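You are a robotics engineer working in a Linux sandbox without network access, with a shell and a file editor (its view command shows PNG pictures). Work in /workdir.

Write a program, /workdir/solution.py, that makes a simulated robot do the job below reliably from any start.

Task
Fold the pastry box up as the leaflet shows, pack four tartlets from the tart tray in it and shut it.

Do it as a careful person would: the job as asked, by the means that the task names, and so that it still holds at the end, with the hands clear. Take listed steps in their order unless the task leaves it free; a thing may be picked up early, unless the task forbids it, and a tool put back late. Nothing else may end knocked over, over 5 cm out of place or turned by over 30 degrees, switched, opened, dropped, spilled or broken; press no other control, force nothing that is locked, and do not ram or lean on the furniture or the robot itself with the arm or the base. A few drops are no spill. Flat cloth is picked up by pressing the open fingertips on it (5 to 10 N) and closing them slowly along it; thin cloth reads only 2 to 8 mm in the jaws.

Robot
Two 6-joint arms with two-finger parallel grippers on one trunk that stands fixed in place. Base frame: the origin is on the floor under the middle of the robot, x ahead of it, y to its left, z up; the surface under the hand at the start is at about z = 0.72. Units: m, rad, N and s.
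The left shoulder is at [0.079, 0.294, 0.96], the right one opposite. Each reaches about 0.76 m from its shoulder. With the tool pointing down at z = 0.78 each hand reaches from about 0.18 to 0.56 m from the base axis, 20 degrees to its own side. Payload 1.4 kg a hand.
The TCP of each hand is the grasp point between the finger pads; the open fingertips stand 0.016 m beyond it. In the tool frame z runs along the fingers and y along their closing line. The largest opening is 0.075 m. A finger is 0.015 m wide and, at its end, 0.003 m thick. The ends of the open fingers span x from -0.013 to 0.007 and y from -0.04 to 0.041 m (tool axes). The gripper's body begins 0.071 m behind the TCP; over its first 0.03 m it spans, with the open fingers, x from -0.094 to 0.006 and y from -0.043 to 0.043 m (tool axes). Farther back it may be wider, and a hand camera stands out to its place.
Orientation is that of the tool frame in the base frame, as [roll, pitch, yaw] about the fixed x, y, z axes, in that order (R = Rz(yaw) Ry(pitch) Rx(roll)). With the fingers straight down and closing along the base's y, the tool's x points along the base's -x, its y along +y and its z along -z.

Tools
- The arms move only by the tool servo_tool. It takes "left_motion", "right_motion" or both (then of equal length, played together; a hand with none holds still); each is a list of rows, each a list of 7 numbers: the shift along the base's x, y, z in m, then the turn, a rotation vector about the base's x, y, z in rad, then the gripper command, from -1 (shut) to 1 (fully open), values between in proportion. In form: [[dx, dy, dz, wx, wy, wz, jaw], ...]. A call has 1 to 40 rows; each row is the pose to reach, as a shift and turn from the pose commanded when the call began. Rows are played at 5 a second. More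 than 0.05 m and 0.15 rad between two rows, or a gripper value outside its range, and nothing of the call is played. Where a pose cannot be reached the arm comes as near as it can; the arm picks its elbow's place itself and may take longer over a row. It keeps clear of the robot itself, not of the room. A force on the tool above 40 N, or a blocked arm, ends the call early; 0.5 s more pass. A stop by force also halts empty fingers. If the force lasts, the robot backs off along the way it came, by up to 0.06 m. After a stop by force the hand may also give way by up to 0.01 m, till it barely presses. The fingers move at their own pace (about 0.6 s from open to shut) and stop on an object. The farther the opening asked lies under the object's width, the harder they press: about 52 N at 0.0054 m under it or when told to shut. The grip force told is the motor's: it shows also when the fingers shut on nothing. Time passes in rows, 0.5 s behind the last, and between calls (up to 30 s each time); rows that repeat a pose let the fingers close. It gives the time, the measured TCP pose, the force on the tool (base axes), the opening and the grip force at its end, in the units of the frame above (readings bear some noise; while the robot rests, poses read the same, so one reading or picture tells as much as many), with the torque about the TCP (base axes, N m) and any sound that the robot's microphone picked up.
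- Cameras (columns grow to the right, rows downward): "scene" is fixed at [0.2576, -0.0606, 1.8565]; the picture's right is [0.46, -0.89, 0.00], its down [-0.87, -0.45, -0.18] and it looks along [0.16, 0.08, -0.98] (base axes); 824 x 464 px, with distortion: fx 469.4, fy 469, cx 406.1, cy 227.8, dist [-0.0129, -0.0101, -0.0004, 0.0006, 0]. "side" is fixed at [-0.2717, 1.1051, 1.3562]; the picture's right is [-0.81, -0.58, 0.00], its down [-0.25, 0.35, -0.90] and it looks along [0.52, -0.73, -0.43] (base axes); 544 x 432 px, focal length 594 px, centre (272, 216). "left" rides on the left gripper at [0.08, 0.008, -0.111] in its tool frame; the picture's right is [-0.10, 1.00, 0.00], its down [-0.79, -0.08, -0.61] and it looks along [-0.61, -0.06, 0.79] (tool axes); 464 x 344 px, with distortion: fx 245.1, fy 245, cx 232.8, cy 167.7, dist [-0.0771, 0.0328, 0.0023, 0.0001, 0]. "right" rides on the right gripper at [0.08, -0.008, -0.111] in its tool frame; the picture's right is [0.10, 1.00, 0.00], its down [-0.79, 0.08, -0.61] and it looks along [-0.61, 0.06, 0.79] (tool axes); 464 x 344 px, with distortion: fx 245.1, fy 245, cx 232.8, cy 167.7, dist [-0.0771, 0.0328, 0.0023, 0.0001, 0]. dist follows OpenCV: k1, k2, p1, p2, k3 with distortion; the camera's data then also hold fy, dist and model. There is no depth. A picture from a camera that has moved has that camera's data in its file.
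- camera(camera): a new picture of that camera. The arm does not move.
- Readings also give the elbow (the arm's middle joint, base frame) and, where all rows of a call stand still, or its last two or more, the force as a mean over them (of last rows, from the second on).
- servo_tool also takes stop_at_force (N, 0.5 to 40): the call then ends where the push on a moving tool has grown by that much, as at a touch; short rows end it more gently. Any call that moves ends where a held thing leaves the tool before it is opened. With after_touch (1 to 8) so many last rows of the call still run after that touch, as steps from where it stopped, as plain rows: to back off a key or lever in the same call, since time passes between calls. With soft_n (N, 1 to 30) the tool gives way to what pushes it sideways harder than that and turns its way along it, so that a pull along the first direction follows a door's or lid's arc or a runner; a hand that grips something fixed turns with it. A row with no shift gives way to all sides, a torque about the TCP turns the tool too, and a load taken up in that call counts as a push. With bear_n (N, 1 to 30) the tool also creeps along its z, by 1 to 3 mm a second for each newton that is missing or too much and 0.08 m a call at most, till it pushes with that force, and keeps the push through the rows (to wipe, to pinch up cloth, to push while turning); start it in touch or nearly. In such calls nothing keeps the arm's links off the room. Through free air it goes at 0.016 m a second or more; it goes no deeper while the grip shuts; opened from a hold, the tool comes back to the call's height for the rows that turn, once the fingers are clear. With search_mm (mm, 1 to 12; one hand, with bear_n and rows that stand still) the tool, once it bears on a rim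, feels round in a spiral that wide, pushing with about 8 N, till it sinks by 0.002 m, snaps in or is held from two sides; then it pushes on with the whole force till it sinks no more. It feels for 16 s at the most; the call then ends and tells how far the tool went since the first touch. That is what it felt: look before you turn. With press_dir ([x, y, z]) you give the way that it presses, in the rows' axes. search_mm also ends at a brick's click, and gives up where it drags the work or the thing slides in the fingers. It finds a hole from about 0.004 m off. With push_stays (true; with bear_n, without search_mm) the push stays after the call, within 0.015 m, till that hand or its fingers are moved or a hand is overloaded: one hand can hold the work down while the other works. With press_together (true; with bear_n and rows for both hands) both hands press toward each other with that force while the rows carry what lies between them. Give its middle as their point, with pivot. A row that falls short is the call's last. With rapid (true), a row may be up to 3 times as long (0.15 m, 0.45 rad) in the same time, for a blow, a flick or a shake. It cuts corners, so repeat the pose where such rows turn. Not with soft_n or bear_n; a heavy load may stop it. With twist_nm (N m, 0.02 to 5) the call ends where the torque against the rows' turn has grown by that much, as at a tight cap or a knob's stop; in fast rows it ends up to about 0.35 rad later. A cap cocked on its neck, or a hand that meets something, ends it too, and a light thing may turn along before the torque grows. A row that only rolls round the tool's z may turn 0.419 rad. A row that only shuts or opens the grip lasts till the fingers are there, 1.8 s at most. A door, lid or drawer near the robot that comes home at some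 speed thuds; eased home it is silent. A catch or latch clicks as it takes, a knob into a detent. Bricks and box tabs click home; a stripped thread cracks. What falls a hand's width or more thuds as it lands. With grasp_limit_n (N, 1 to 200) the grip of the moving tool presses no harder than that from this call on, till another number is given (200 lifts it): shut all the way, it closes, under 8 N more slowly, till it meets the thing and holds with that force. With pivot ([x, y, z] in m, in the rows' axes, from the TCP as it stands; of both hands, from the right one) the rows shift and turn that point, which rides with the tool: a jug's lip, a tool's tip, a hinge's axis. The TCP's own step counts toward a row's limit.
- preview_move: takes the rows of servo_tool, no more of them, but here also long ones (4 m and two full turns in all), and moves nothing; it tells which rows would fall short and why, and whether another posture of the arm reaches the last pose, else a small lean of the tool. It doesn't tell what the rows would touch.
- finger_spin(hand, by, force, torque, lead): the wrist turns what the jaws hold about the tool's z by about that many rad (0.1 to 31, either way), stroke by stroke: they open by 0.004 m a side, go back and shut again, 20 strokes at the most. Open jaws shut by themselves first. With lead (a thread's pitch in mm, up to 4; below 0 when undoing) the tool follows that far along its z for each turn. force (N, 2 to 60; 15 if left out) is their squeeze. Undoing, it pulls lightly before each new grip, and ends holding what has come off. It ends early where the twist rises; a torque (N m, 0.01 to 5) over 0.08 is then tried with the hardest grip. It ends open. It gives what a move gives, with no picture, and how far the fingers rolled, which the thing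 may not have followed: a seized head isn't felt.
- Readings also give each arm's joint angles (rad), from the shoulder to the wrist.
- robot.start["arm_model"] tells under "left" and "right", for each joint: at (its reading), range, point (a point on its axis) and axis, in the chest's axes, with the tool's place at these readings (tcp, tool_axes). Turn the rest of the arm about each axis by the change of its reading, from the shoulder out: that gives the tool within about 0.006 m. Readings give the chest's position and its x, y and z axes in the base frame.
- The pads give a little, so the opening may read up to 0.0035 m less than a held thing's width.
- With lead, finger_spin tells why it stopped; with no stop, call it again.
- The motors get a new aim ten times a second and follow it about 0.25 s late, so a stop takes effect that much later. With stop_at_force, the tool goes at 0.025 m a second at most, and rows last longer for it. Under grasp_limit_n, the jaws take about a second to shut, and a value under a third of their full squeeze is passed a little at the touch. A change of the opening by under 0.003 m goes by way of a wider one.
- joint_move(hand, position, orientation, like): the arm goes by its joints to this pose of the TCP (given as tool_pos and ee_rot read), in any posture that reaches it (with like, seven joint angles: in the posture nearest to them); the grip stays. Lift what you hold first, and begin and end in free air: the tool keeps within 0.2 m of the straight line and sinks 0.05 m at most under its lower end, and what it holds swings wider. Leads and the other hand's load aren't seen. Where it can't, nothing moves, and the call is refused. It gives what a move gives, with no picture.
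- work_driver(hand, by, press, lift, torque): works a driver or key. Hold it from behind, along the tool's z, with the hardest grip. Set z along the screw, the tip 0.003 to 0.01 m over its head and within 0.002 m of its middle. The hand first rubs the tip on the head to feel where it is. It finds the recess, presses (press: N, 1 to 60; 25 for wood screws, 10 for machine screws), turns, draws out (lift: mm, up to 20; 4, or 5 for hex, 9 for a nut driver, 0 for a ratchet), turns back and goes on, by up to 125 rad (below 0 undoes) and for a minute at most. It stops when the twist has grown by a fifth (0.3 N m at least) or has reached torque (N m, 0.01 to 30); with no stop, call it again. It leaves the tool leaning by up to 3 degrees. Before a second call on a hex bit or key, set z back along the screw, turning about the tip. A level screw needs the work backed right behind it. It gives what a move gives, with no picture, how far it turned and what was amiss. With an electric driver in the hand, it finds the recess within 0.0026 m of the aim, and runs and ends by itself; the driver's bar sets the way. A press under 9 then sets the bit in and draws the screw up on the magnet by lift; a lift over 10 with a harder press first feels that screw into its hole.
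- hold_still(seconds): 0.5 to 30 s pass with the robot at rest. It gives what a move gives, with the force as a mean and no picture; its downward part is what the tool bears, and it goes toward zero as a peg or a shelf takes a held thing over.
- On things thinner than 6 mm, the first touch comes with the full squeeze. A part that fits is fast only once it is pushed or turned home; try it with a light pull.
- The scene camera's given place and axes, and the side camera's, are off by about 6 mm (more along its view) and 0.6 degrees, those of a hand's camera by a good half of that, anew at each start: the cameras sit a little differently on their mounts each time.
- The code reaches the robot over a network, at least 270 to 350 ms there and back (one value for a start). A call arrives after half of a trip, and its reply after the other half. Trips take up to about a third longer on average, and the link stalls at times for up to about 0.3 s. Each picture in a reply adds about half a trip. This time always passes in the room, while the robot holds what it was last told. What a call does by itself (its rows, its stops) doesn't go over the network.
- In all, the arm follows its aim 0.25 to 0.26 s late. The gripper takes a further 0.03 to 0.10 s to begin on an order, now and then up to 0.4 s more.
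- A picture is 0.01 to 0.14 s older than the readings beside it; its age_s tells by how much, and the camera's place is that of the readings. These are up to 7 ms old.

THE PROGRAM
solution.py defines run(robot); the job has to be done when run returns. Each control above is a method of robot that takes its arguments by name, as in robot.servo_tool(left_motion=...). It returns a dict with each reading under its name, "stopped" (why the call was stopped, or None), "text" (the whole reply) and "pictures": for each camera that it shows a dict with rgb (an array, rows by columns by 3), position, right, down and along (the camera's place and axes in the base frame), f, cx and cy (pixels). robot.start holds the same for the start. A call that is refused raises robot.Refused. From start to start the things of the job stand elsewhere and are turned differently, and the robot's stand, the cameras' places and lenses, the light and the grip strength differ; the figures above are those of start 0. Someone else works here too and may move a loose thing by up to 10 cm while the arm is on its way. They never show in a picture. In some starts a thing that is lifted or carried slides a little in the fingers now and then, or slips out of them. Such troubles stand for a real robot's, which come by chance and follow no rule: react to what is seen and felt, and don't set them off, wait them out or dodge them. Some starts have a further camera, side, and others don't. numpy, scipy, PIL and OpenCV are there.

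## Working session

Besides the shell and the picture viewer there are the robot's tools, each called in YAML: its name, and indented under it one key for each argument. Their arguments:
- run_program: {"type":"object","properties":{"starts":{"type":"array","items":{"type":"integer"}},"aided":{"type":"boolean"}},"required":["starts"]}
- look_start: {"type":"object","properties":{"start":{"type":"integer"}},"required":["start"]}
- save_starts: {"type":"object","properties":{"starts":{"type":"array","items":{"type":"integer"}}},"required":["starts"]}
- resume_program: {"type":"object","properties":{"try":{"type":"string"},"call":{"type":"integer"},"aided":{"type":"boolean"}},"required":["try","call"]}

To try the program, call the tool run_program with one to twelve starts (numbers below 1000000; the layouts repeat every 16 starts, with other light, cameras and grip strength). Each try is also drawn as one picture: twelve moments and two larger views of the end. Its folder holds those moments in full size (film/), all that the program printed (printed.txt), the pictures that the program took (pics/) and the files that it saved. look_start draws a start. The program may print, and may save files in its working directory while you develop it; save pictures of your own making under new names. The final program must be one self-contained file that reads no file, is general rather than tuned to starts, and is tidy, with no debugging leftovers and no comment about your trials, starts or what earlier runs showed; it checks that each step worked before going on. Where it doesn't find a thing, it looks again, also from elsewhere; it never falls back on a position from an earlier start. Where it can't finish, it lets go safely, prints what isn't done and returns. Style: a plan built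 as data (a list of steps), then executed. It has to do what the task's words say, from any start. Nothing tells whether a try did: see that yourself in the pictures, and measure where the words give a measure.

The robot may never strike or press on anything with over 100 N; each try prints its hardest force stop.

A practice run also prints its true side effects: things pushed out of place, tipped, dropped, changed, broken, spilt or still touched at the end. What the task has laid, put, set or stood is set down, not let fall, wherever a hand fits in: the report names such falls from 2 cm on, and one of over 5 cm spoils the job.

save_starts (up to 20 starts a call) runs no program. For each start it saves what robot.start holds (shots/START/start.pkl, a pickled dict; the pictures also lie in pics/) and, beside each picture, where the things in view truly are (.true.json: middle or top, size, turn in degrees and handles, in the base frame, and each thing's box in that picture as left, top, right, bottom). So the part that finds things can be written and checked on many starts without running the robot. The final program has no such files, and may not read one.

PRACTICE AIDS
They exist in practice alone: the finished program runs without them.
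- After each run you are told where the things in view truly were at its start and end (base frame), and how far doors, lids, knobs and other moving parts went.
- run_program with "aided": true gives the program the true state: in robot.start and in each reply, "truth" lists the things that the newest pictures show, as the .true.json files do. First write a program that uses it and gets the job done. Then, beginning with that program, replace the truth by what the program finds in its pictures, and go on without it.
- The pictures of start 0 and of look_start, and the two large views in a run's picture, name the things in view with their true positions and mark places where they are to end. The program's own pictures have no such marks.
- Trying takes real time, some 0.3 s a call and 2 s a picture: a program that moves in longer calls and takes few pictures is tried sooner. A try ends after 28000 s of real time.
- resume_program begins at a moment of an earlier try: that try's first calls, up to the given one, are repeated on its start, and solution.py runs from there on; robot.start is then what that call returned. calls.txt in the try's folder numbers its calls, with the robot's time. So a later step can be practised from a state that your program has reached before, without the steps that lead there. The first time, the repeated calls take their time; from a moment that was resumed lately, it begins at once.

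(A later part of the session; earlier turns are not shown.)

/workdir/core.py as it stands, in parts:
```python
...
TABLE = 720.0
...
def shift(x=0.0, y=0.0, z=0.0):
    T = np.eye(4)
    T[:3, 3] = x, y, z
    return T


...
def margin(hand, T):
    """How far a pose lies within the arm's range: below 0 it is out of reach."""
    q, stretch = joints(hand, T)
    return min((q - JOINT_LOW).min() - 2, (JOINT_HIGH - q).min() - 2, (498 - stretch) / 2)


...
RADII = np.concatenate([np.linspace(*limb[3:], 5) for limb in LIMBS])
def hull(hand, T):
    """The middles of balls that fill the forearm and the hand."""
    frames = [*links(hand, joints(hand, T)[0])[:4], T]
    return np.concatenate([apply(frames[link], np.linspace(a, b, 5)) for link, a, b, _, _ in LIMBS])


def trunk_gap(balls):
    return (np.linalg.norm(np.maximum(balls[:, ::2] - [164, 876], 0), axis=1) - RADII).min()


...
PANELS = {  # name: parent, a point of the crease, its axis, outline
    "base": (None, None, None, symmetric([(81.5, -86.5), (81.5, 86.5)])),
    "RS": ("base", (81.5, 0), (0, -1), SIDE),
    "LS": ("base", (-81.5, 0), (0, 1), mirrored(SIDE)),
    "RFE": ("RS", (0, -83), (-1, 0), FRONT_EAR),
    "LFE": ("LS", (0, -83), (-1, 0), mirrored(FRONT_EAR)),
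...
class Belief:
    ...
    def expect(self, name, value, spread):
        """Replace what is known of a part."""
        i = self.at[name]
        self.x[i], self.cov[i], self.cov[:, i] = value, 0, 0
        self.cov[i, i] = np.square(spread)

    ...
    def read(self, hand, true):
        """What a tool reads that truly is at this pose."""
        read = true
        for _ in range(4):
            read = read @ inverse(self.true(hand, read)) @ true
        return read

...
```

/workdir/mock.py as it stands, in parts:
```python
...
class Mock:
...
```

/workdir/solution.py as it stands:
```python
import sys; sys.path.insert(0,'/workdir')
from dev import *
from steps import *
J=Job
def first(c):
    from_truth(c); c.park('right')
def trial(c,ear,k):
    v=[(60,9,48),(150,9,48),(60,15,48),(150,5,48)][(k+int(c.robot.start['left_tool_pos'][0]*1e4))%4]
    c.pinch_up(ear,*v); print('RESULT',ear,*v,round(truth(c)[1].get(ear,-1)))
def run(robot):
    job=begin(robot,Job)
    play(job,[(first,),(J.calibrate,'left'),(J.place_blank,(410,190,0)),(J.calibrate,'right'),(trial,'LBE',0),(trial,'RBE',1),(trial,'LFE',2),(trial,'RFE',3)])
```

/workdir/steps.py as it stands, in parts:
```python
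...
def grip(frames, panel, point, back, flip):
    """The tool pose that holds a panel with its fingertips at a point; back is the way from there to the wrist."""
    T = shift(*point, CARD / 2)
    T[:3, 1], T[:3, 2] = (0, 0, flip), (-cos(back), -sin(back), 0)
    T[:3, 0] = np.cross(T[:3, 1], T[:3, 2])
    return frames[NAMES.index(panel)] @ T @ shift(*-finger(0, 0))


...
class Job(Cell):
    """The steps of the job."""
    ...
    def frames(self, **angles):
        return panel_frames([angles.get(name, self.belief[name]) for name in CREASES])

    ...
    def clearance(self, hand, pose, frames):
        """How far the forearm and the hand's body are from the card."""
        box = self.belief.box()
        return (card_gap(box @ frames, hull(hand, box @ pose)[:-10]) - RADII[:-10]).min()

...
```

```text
truly, parts that move: pastry box left front ear turns from 90 (shut) to 0 (open) degrees: 0 at the start, 0 to 0.2 on the way, 0.2 at the end; pastry box left side turns from 90 (shut) to 0 (open) degrees: 0 at the start, 0 to 0.1 on the way, -0 at the end; pastry box front wall turns from 90 (shut) to 0 (open) degrees: -0 at the start, -0 to 0.1 on the way, 0.1 at the end; pastry box wall top turns from 90 (shut) to 0 (open) degrees: 0 at the start, 0 to 0 on the way, -0 at the end; pastry box inner wall turns from 90 (shut) to 0 (open) degrees: 0 at the start, 0 to 0 on the way, -0 at the end; pastry box left back ear turns from 90 (shut) to 0 (open) degrees: 0 at the start, 0 to 1 on the way, 1 at the end; pastry box right front ear turns from 90 (shut) to 0 (open) degrees: 0 at the start, 0 to 0.4 on the way, 0.4 at the end; pastry box right side turns from 90 (shut) to 0 (open) degrees: 0 at the start, -0.1 to 0.1 on the way, -0 at the end
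ox -1 -0 1 y-1 t0  
choose left 0 0 slack 27
6 cal 0.97 True | l -23.1 54.1 97.9 F 1 0 0 w75.0 | box -1 -1 1 y-0 t0  
choose left 0 0 slack 16
8 cal 0.96 True | l 15.2 -34.6 93.3 F -0 -1 -0 w75.0 | box 1 -1 1 y0 t0  
choose left 0 0 slack 35
10 cal 0.77 True | l -34.8 28.0 48.5 F 1 0 -1 w75.0 | box 1 -2 1 y0 t0  
== step 1 calibrate ['left'] call 11 t21 | box 1 -2 1 y0 t0  
choose left 0 slack 23
13 see 0.90 d0.4  | box 2 -1 1 y1 t0  
14 dragged | l -52.0 -3.0 3.1 F 6 1 7 w70.2 | box -30 -5 1 y2 t0  
16 see 0.18 d0.6  | box 19 -9 2 y-20 t0  
== step 2 place_blank [] call 17 t33 | box 19 -9 2 y-20 t0  
choose right 30 40 slack 8
20 cal 1.00 True | r -22.1 -34.9 161.1 F -2 -6 -1 w74.8 | box 22 -1 2 y-1 t0  
choose right 30 0 slack 28
22 cal 0.95 True | r 16.0 -57.8 96.7 F -0 0 -1 w74.8 | box 22 -1 2 y-1 t0  
choose right 30 40 slack 8
24 cal 0.99 True | r -22.9 -0.0 93.7 F -0 -2 -1 w74.8 | box 24 0 2 y-2 t0  
choose right 30 0 slack 23
26 cal 0.99 True | r -6.2 -48.1 44.5 F 0 1 1 w74.8 | box 24 -0 2 y-1 t0  
== step 3 calibrate ['right'] call 27 t57 | box 24 -0 2 y-1 t0  
choose left 90 0 slack 12
30 see 0.95 d0.5  | box 5 -0 2 y1 t0  
35 closed | l -95.5 111.2 0.7 F -0 -1 22 w49.9 g7 | box 5 -0 1 y1 t0  
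36 rolled | l -95.0 90.1 9.3 F -0 -1 12 w20.2 | box 6 0 2 y1 t0 LBE1 
39 see 0.91 d1.0  | box 6 -1 1 y1 t0 LBE1 
RESULT LBE 150 9 48 1
== step 4 trial ['LBE', 0] call 40 t80 | box 6 -1 1 y1 t0 LBE1 
choose left 90 20 slack 15
42 see 0.96 d0.6  | box 6 -2 1 y1 t0 LBE1 
46 closed | l 99.9 107.0 -0.9 F -2 -0 21 w46.4 g14 | box 5 -1 1 y1 t0 LBE1 
47 rolled | l 103.0 96.5 18.2 F 1 2 11 w38.6 g9 | box 5 -2 2 y1 t0 RBE53 LBE1 
50 see 0.94 d0.6  | box 5 -5 1 y1 t0 RBE24 LBE1 
RESULT RBE 60 15 48 24
== step 5 trial ['RBE', 1] call 51 t100 | box 5 -5 1 y1 t0 RBE24 LBE1 
choose left 270 0 slack 12
53 see 0.84 d0.4  | box 3 1 1 y0 t0 LBE1 
57 closed | l -95.9 -111.0 0.4 F -0 0 21 w50.8 g5 | box 4 -3 2 y0 t0 LBE1 
58 rolled | l -93.3 -88.3 8.8 F -1 -0 11 w13.1 | box 4 -4 2 y0 t0 LBE1 RBE24 
61 see 0.86 d0.7  | box 3 1 2 y0 t0 LBE1 RBE24 
RESULT LFE 150 5 48 0
== step 6 trial ['LFE', 2] call 62 t118 | box 3 1 2 y0 t0 LBE1 RBE24 
choose left 270 20 slack 15
64 see 0.89 d0.8  | box 3 -0 2 y1 t0 RBE24 
70 closed | l 99.0 -111.1 0.3 F -1 0 21 w49.9 g6 | box 3 -3 2 y1 t0 RBE24 
71 rolled | l 100.9 -87.1 8.9 F -2 -0 9 w10.9 | box 3 -4 2 y1 t0 RBE24 
74 see 0.93 d0.8  | box 3 0 2 y1 t0 RBE24 
RESULT RFE 60 9 48 0
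== step 7 trial ['RFE', 3] call 75 t141 | box 3 0 2 y1 t0 RBE24

start 11: the program ran to its end; ended at 146 s after 78 calls; force stops 0; side effects: none; picture: runs/063_start11/film.png
truly, at the start (base frame, m): pastry box middle [0.33, 0.072, 0.721], turned 11.0 degrees; tartlet middle [0.473, -0.216, 0.733], turned 132.0 degrees; pastry box inside top [0.329, 0.074, 0.723], turned 11.0 degrees; tartlet middle [0.423, -0.273, 0.733], turned 155.0 degrees; tartlet middle [0.31, -0.375, 0.733], turned -159.0 degrees; tartlet middle [0.361, -0.318, 0.733], turned 178.0 degrees; pastry box left front ear middle [0.251, -0.051, 0.721], turned to 0.0 degrees (shut 90.0, open 0.0); tart tray middle [0.392, -0.296, 0.724], turned 132.0 degrees; pastry box left side middle [0.231, 0.053, 0.721], turned to 0.0 degrees (shut 90.0, open 0.0); pastry box front wall middle [0.349, -0.031, 0.721], turned to -0.0 degrees (shut 90.0, open 0.0); pastry box wall top middle [0.353, -0.053, 0.721], turned to 0.0 degrees (shut 90.0, open 0.0); pastry box inner wall middle [0.357, -0.074, 0.721], turned to 0.0 degrees (shut 90.0, open 0.0); hopper lid middle [0.36, -0.507, 0.736], turned -90.0 degrees; pastry box left back ear middle [0.212, 0.156, 0.721], turned to 0.0 degrees (shut 90.0, open 0.0); pastry box right front ear middle [0.447, -0.014, 0.721], turned to 0.0 degrees (shut 90.0, open 0.0); pastry box right side middle [0.428, 0.091, 0.721], turned to 0.0 degrees (shut 90.0, open 0.0)
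truly, at the end (base frame, m): pastry box middle [0.383, 0.138, 0.722], turned 13.0 degrees; tartlet middle [0.473, -0.216, 0.733], turned 132.0 degrees; pastry box inside top [0.383, 0.14, 0.723], turned 13.0 degrees; tartlet middle [0.423, -0.273, 0.733], turned 155.0 degrees; tartlet middle [0.31, -0.375, 0.733], turned -159.0 degrees; tartlet middle [0.361, -0.318, 0.733], turned 178.0 degrees; pastry box right front ear middle [0.503, 0.059, 0.731], turned to 23.8 degrees (shut 90.0, open 0.0); pastry box right side middle [0.481, 0.16, 0.722], turned to -0.0 degrees (shut 90.0, open 0.0); pastry box front wall middle [0.406, 0.035, 0.722], turned to 0.2 degrees (shut 90.0, open 0.0); pastry box wall top middle [0.411, 0.014, 0.722], turned to 0.0 degrees (shut 90.0, open 0.0); pastry box inner wall middle [0.416, -0.007, 0.722], turned to 0.0 degrees (shut 90.0, open 0.0); pastry box right back ear middle [0.457, 0.261, 0.728], turned to 17.7 degrees (shut 90.0, open 0.0); pastry box left front ear middle [0.309, 0.012, 0.722], turned to 0.2 degrees (shut 90.0, open 0.0); leaflet middle [0.725, 0.032, 0.853], turned -76.0 degrees; pastry box left side middle [0.285, 0.116, 0.722], turned to -0.0 degrees (shut 90.0, open 0.0); pastry box back wall middle [0.36, 0.241, 0.722], turned to -0.1 degrees (shut 90.0, open 0.0)
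truly, parts that move: pastry box left front ear turns from 90 (shut) to 0 (open) degrees: 0 at the start, 0 to 0.2 on the way, 0.2 at the end; pastry box left side turns from 90 (shut) to 0 (open) degrees: 0 at the start, 0 to 0.2 on the way, -0 at the end; pastry box front wall turns from 90 (shut) to 0 (open) degrees: -0 at the start, -0 to 0.2 on the way, 0.2 at the end; pastry box wall top turns from 90 (shut) to 0 (open) degrees: 0 at the start, 0 to 0 on the way, 0 at the end; pastry box inner wall turns from 90 (shut) to 0 (open) degrees: 0 at the start, 0 to 0 on the way, 0 at the end; pastry box left back ear turns from 90 (shut) to 0 (open) degrees: 0 at the start, 0 to 0.3 on the way, 0.2 at the end; pastry box right front ear turns from 90 (shut) to 0 (open) degrees: 0 at the start, 0 to 52.1 on the way, 23.8 at the end; pastry box right side turns from 90 (shut) to 0 (open) degrees: 0 at the start, -0.3 to 0.2 on the way, -0 at the end
7 F 0 0 0 w75.1 | box 3 -2 1 y0 t0  
choose left 0 0 slack 41
6 cal 0.91 True | l 10.1 58.8 96.5 F 0 -0 -0 w75.1 | box 5 -3 1 y-0 t0  
choose left 0 0 slack 36
8 cal 0.86 True | l -6.1 -37.1 92.1 F 1 -0 0 w75.1 | box 3 -2 1 y1 t0  
choose left 0 0 slack 37
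10 cal 0.91 True | l -14.2 42.0 48.6 F 2 -1 -0 w75.1 | box 3 -1 1 y0 t0  
== step 1 calibrate ['left'] call 11 t20 | box 3 -1 1 y0 t0  
choose left 0 slack 27
13 see 0.86 d0.3  | box 3 -0 1 y0 t0  
14 dragged | l 104.2 104.1 0.4 F 0 -4 5 w70.0 | box 71 59 1 y4 t0  
16 see 0.16 d1.0  | box -25 -50 1 y15 t0  
== step 2 place_blank [] call 17 t35 | box -25 -50 1 y15 t0  
choose right 30 40 slack 7
20 cal 0.08 True | r -26.3 -33.8 149.6 F -4 -6 -1 w75.0 | box -25 -50 1 y15 t0  
choose right 30 0 slack 26
22 cal 0.99 True | r 21.7 2.5 120.5 F -1 1 0 w75.0 | box -11 -4 1 y-2 t0  
choose right 30 0 slack 10
24 cal 0.99 True | r 12.8 40.2 94.5 F -3 -2 0 w75.0 | box -10 -4 1 y-2 t0  
choose right 20 0 slack 23
26 cal 0.97 True | r -30.5 -34.1 47.6 F -0 1 0 w75.0 | box -10 -4 1 y-1 t0  
== step 3 calibrate ['right'] call 27 t59 | box -10 -4 1 y-1 t0  
choose left 90 -10 slack 6
30 see 0.94 d0.1  | box 2 -6 1 y-0 t0  
36 closed | l -91.5 111.9 -0.1 F -0 -1 20 w33.7 | box 2 -6 1 y-0 t0  
37 rolled | l -93.8 92.5 3.8 F -2 4 7 w8.5 | box 2 -6 1 y-0 t0  
40 see 0.92 d0.2  | box 1 -6 1 y-1 t0  
RESULT LBE 150 9 48 0
== step 4 trial ['LBE', 0] call 41 t83 | box 1 -6 1 y-1 t0  
choose left 90 10 slack 9
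43 see 0.95 d0.4  | box 2 -12 1 y-0 t0  
49 closed | l 97.8 108.0 -2.7 F 0 -0 19 w43.1 g13 | box 2 -9 1 y-0 t0  
50 rolled | l 97.9 95.0 15.4 F -1 1 12 w39.3 g10 | box 2 -9 2 y-0 t0 RBE52 
53 see 0.94 d0.3  | box 2 -11 1 y-1 t0 RBE18 
RESULT RBE 60 15 48 18
== step 5 trial ['RBE', 1] call 54 t104 | box 2 -11 1 y-1 t0 RBE18 
choose left 270 -10 slack 6
56 see 0.95 d0.3  | box 3 -3 1 y-1 t0  
62 closed | l -94.4 -110.7 -0.1 F 1 -2 21 w51.9 g4 | box 3 -6 2 y-0 t0  
63 rolled | l -92.7 -92.8 11.3 F 2 2 11 w22.0 | box 2 -7 2 y-0 t0  
66 see 0.89 d0.2  | box 3 -3 2 y-1 t0  
RESULT LFE 150 5 48 0
== step 6 trial ['LFE', 2] call 67 t125 | box 3 -3 2 y-1 t0  
choose left 270 20 slack 15
69 see 0.88 d0.8  | box 2 -4 2 y-1 t0 RBE18 
73 closed | l 98.3 -107.6 -2.7 F 1 -1 23 w47.7 g7 | box 3 -6 2 y-1 t0 RBE18 
74 rolled | l 102.1 -96.5 18.5 F 1 -0 13 w42.4 g5 | box 3 -6 2 y-2 t0 RFE52 RBE18 
77 see 0.92 d0.8  | box 3 -3 2 y-1 t0 RFE24 RBE18 
RESULT RFE 60 9 48 24
== step 7 trial ['RFE', 3] call 78 t146 | box 3 -3 2 y-1 t0 RFE24 RBE18

start 14: the program ran to its end; ended at 151 s after 80 calls; force stops 0; side effects: none; picture: runs/063_start14/film.png
truly, at the start (base frame, m): pastry box middle [0.455, 0.301, 0.721], turned 19.0 degrees; tartlet middle [0.521, -0.086, 0.733], turned -94.0 degrees; pastry box inside top [0.454, 0.303, 0.723], turned 19.0 degrees; tartlet middle [0.657, -0.154, 0.733], turned -48.0 degrees; tartlet middle [0.586, -0.127, 0.733], turned -71.0 degrees; tartlet middle [0.45, -0.059, 0.733], turned -117.0 degrees; pump valve middle [0.37, -0.457, 0.73], turned -90.0 degrees; pastry box left front ear middle [0.395, 0.168, 0.721], turned to 0.0 degrees (shut 90.0, open 0.0); seal ring middle [0.445, -0.457, 0.724], turned -90.0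 degrees; seal ring middle [0.445, -0.532, 0.724], turned -90.0 degrees; pastry box left side middle [0.36, 0.269, 0.721], turned to 0.0 degrees (shut 90.0, open 0.0); pastry box front wall middle [0.489, 0.202, 0.721], turned to -0.0 degrees (shut 90.0, open 0.0); pastry box wall top middle [0.496, 0.181, 0.721], turned to 0.0 degrees (shut 90.0, open 0.0); pump barrel middle [0.53, -0.457, 0.755], turned -90.0 degrees; pastry box inner wall middle [0.503, 0.161, 0.721], turned to 0.0 degrees (shut 90.0, open 0.0); hopper lid middle [0.46, -0.357, 0.736], turned -90.0 degrees
truly, at the end (base frame, m): pastry box middle [0.417, 0.198, 0.722], turned 6.0 degrees; tartlet middle [0.521, -0.086, 0.733], turned -94.0 degrees; pastry box inside top [0.417, 0.2, 0.723], turned 6.0 degrees; tartlet middle [0.657, -0.154, 0.733], turned -48.0 degrees; tartlet middle [0.586, -0.127, 0.733], turned -71.0 degrees; tartlet middle [0.45, -0.059, 0.733], turned -117.0 degrees; pastry box right front ear middle [0.527, 0.105, 0.731], turned to 23.8 degrees (shut 90.0, open 0.0); pastry box right side middle [0.517, 0.208, 0.722], turned to -0.0 degrees (shut 90.0, open 0.0); pastry box front wall middle [0.427, 0.093, 0.722], turned to 0.2 degrees (shut 90.0, open 0.0); pastry box wall top middle [0.429, 0.072, 0.722], turned to -0.0 degrees (shut 90.0, open 0.0); pastry box inner wall middle [0.432, 0.05, 0.722], turned to -0.0 degrees (shut 90.0, open 0.0); pastry box right back ear middle [0.506, 0.31, 0.73], turned to 23.9 degrees (shut 90.0, open 0.0); pastry box left front ear middle [0.328, 0.085, 0.731], turned to 24.1 degrees (shut 90.0, open 0.0); pastry box left side middle [0.317, 0.188, 0.722], turned to -0.0 degrees (shut 90.0, open 0.0); pastry box back wall middle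 [0.407, 0.303, 0.722], turned to -0.1 degrees (shut 90.0, open 0.0); tart tray middle [0.553, -0.107, 0.724], turned -117.0 degrees
truly, parts that move: pastry box left front ear turns from 90 (shut) to 0 (open) degrees: 0 at the start, 0 to 53.4 on the way, 24.1 at the end; pastry box left side turns from 90 (shut) to 0 (open) degrees: 0 at the start, -0.2 to 0.2 on the way, -0 at the end; pastry box front wall turns from 90 (shut) to 0 (open) degrees: -0 at the start, -0 to 0.2 on the way, 0.2 at the end; pastry box wall top turns from 90 (shut) to 0 (open) degrees: 0 at the start, 0 to 0 on the way, -0 at the end; pastry box inner wall turns from 90 (shut) to 0 (open) degrees: 0 at the start, 0 to 0 on the way, -0 at the end; pastry box left back ear turns from 90 (shut) to 0 (open) degrees: 0 at the start, 0 to 12.9 on the way, 12 at the end; pastry box right front ear turns from 90 (shut) to 0 (open) degrees: 0 at the start, 0 to 52.1 on the way, 23.8 at the end; pastry box right side turns from 90 (shut) to 0 (open) degrees: 0 at the start, -0.2 to 0.2 on the way, -0 at the end
 0 0 w74.9 | box -6 2 1 y-1 t0  
== step 1 calibrate ['left'] call 11 t21 | box -6 2 1 y-1 t0  
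choose left 0 slack 36
13 see 0.84 d0.7  | box -5 4 1 y-1 t0  
14 dragged | l -79.9 -90.5 2.1 F 2 2 6 w69.9 | box -63 -57 1 y-11 t0  
16 see 0.92 d0.6  | box -2 8 1 y-1 t0  
choose left 0 slack 39
18 see 0.86 d0.8  | box -3 7 1 y-0 t0  
19 dragged | l -17.3 -25.6 2.2 F 5 2 8 w70.0 | box -16 -11 1 y-3 t0  
21 see 0.87 d1.0  | box -2 9 1 y0 t0  
== step 2 place_blank [] call 22 t43 | box -2 9 1 y0 t0  
choose right 30 80 slack 24
25 cal 0.92 True | r -48.6 -59.5 171.8 F -1 -2 0 w74.9 | box -4 5 1 y-0 t0  
choose right 30 0 slack 22
27 cal 0.80 True | r -6.7 -63.2 101.1 F -1 -1 -0 w74.9 | box -4 5 1 y-0 t0  
choose right 30 80 slack 22
29 cal 0.93 True | r -47.5 -21.6 90.4 F -4 -4 1 w74.9 | box -5 5 1 y-0 t0  
choose right 30 0 slack 17
31 cal 0.79 True | r -22.2 -37.2 55.4 F -1 -1 0 w74.9 | box -5 4 1 y-0 t0  
== step 3 calibrate ['right'] call 32 t66 | box -5 4 1 y-0 t0  
choose left 90 0 slack 12
35 see 0.92 d0.5  | box -6 -1 1 y-0 t0  
39 closed | l -95.6 105.6 -0.1 F -1 1 26 w46.3 g8 | box -6 0 2 y-0 t0 LBE2 
40 rolled | l -95.6 88.8 7.1 F -3 0 12 w18.4 | box -5 -1 2 y-0 t0 LBE13 
43 see 0.93 d0.5  | box -7 -0 2 y-0 t0 LBE12 
RESULT LBE 150 5 48 12
== step 4 trial ['LBE', 0] call 44 t90 | box -7 -0 2 y-0 t0 LBE12 
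choose left 90 20 slack 15
46 see 0.97 d0.4  | box -6 0 2 y0 t0 LBE12 
52 closed | l 98.4 107.0 0.9 F -1 -0 21 w46.1 g11 | box -6 1 1 y0 t0 LBE12 
53 rolled | l 100.1 94.8 17.3 F -2 1 13 w40.0 g6 | box -6 1 2 y0 t0 RBE53 LBE12 
56 see 0.94 d0.7  | box -6 1 2 y-0 t0 RBE24 LBE12 
RESULT RBE 60 9 48 24
== step 5 trial ['RBE', 1] call 57 t111 | box -6 1 2 y-0 t0 RBE24 LBE12 
choose left 270 0 slack 12
59 see 0.91 d0.2  | box -4 2 2 y-1 t0 LBE12 
63 closed | l -94.3 -108.7 0.4 F 1 0 24 w48.8 g6 | box -4 -1 2 y-1 t0 LBE12 
64 rolled | l -92.0 -98.4 20.3 F -1 3 17 w43.6 g9 | box -5 -0 2 y0 t0 LFE53 LBE12 
67 see 0.90 d0.8  | box -4 3 2 y-1 t0 LFE24 LBE12 
RESULT LFE 150 9 48 24
== step 6 trial ['LFE', 2] call 68 t130 | box -4 3 2 y-1 t0 LFE24 LBE12 
choose left 270 20 slack 15
70 see 0.89 d0.6  | box -4 3 2 y-1 t0 LFE24 RBE24 
75 closed | l 98.6 -109.4 1.0 F -1 -0 22 w47.7 g11 | box -4 -1 2 y-1 t0 LFE24 RBE24 
76 rolled | l 102.0 -96.7 21.4 F -0 -0 13 w42.0 g11 | box -4 -0 2 y-1 t0 RFE52 RBE24 LFE24 
79 see 0.91 d0.6  | box -4 5 2 y-0 t0 RFE24 RBE24 LFE24 
RESULT RFE 60 15 48 24
== step 7 trial ['RFE', 3] call 80 t151 | box -4 5 2 y-0 t0 RFE24 RBE24 LFE24
```

```bash
cd /workdir; ls -la --time-style=full-iso runs/063_start*/calls.txt | awk '{print $7,$9}'; ls -la --time-style=full-iso runs/063_start*/view004.pkl | awk '{print $7,$9}' | head -3; python3 - <<'E'
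s=open('/workdir/dev.py').read()
s=s.replace("LOG=[]","""LOG=[]
import builtins
_print=builtins.print
SHOW=[None]   # None: all; else only the lines that start with one of these
def _log(*a,**k):
    t=' '.join(map(str,a))
    if k.get('file'): return _print(*a,**k)
    if os.getcwd()!='/workdir':
        with open('all.txt','a') as f: f.write(t+'\\n')
    if SHOW[0] is None or t.startswith(SHOW[0]): _print(t)
builtins.print=_log""")
open('/workdir/dev.py','w').write(s)
E
```

```text
00:00:00.000000000 runs/063_start0/calls.txt
00:00:00.000000000 runs/063_start1/calls.txt
00:00:00.000000000 runs/063_start10/calls.txt
00:00:00.000000000 runs/063_start11/calls.txt
00:00:00.000000000 runs/063_start14/calls.txt
00:00:00.000000000 runs/063_start2/calls.txt
00:00:00.000000000 runs/063_start3/calls.txt
00:00:00.000000000 runs/063_start4/calls.txt
00:00:00.000000000 runs/063_start5/calls.txt
00:00:00.000000000 runs/063_start7/calls.txt
00:00:00.000000000 runs/063_start8/calls.txt
00:00:00.000000000 runs/063_start9/calls.txtls: cannot access 'runs/063_start*/view004.pkl': No such file or directory
```

```bash
cd /workdir; cat > t6.py <<'E'
from steps import *
import mock,dev,io,contextlib
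j=Job(mock.Mock(6))
def best(side,ear,hand,start):
    s,e=np.sign(PANELS[ear][3][1])
    def held(angle,flip,skew,E):
        F=j.frames(**{ear:E,side:angle}); return grip(F,ear,(s*100,e*106),e*(90-s*skew),flip)@shift(-3,0,4),F
    out=(0,0,0,0,0)
    for flip in (1,-1):
        def ok(a,skew,E):
            T,F=held(a,flip,skew,E); W=j.belief.box()@T; H=hull(hand,W)
            return min(margin(hand,W),trunk_gap(H)/2,((H[:,2]-RADII)[:-10].min()-TABLE-6)/2,j.clearance(hand,T,F)/2)>3
        for skew in (45,35,25,15,5,-5,-15):
          for E0 in (58,45):
           if not ok(start,start+skew,E0): continue
           for E in (25,40,58,75):
            a=start
            while a<125 and ok(a,start+skew,np.interp(a-start,[0,40],[E0,E])): a+=6
            out=max(out,(a-6-start,E0,flip,skew,E))
    return out
for box in ((390,170,0),(370,170,0),(390,170,12),(390,170,-12)):
    j.belief.expect('box',box,1)
    print(box,' '.join(f"{ear}{h[0]}:{best(ear[0]+'S',ear,h,0)}/{best(ear[0]+'S',ear,h,30)}" for ear,h in (('LBE','left'),('LFE','right'),('RBE','left'))).replace(', ',','))
E
time python3 t6.py
```

```text
(390, 170, 0) LBEl:(48,58,-1,5,75)/(48,58,-1,5,75) LFEr:(36,58,1,5,58)/(60,58,-1,5,40) RBEl:(60,58,-1,5,75)/(60,58,-1,5,75)
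(370, 170, 0) LBEl:(36,58,-1,-5,75)/(36,58,-1,-5,75) LFEr:(30,58,1,-5,75)/(42,58,-1,-5,40) RBEl:(60,58,-1,5,75)/(60,58,-1,5,75)
(390, 170, 12) LBEl:(18,58,-1,-15,75)/(36,58,-1,-5,75) LFEr:(54,58,1,25,58)/(78,58,-1,25,25) RBEl:(72,58,-1,15,75)/(78,58,-1,15,25)
(390, 170, -12) LBEl:(60,58,-1,25,75)/(66,58,-1,25,58) LFEr:(30,58,-1,-15,40)/(36,58,1,-5,75) RBEl:(48,58,-1,-5,75)/(48,58,-1,-5,75)
real	0m5.832s
user	0m5.985s
sys	0m0.044s
```

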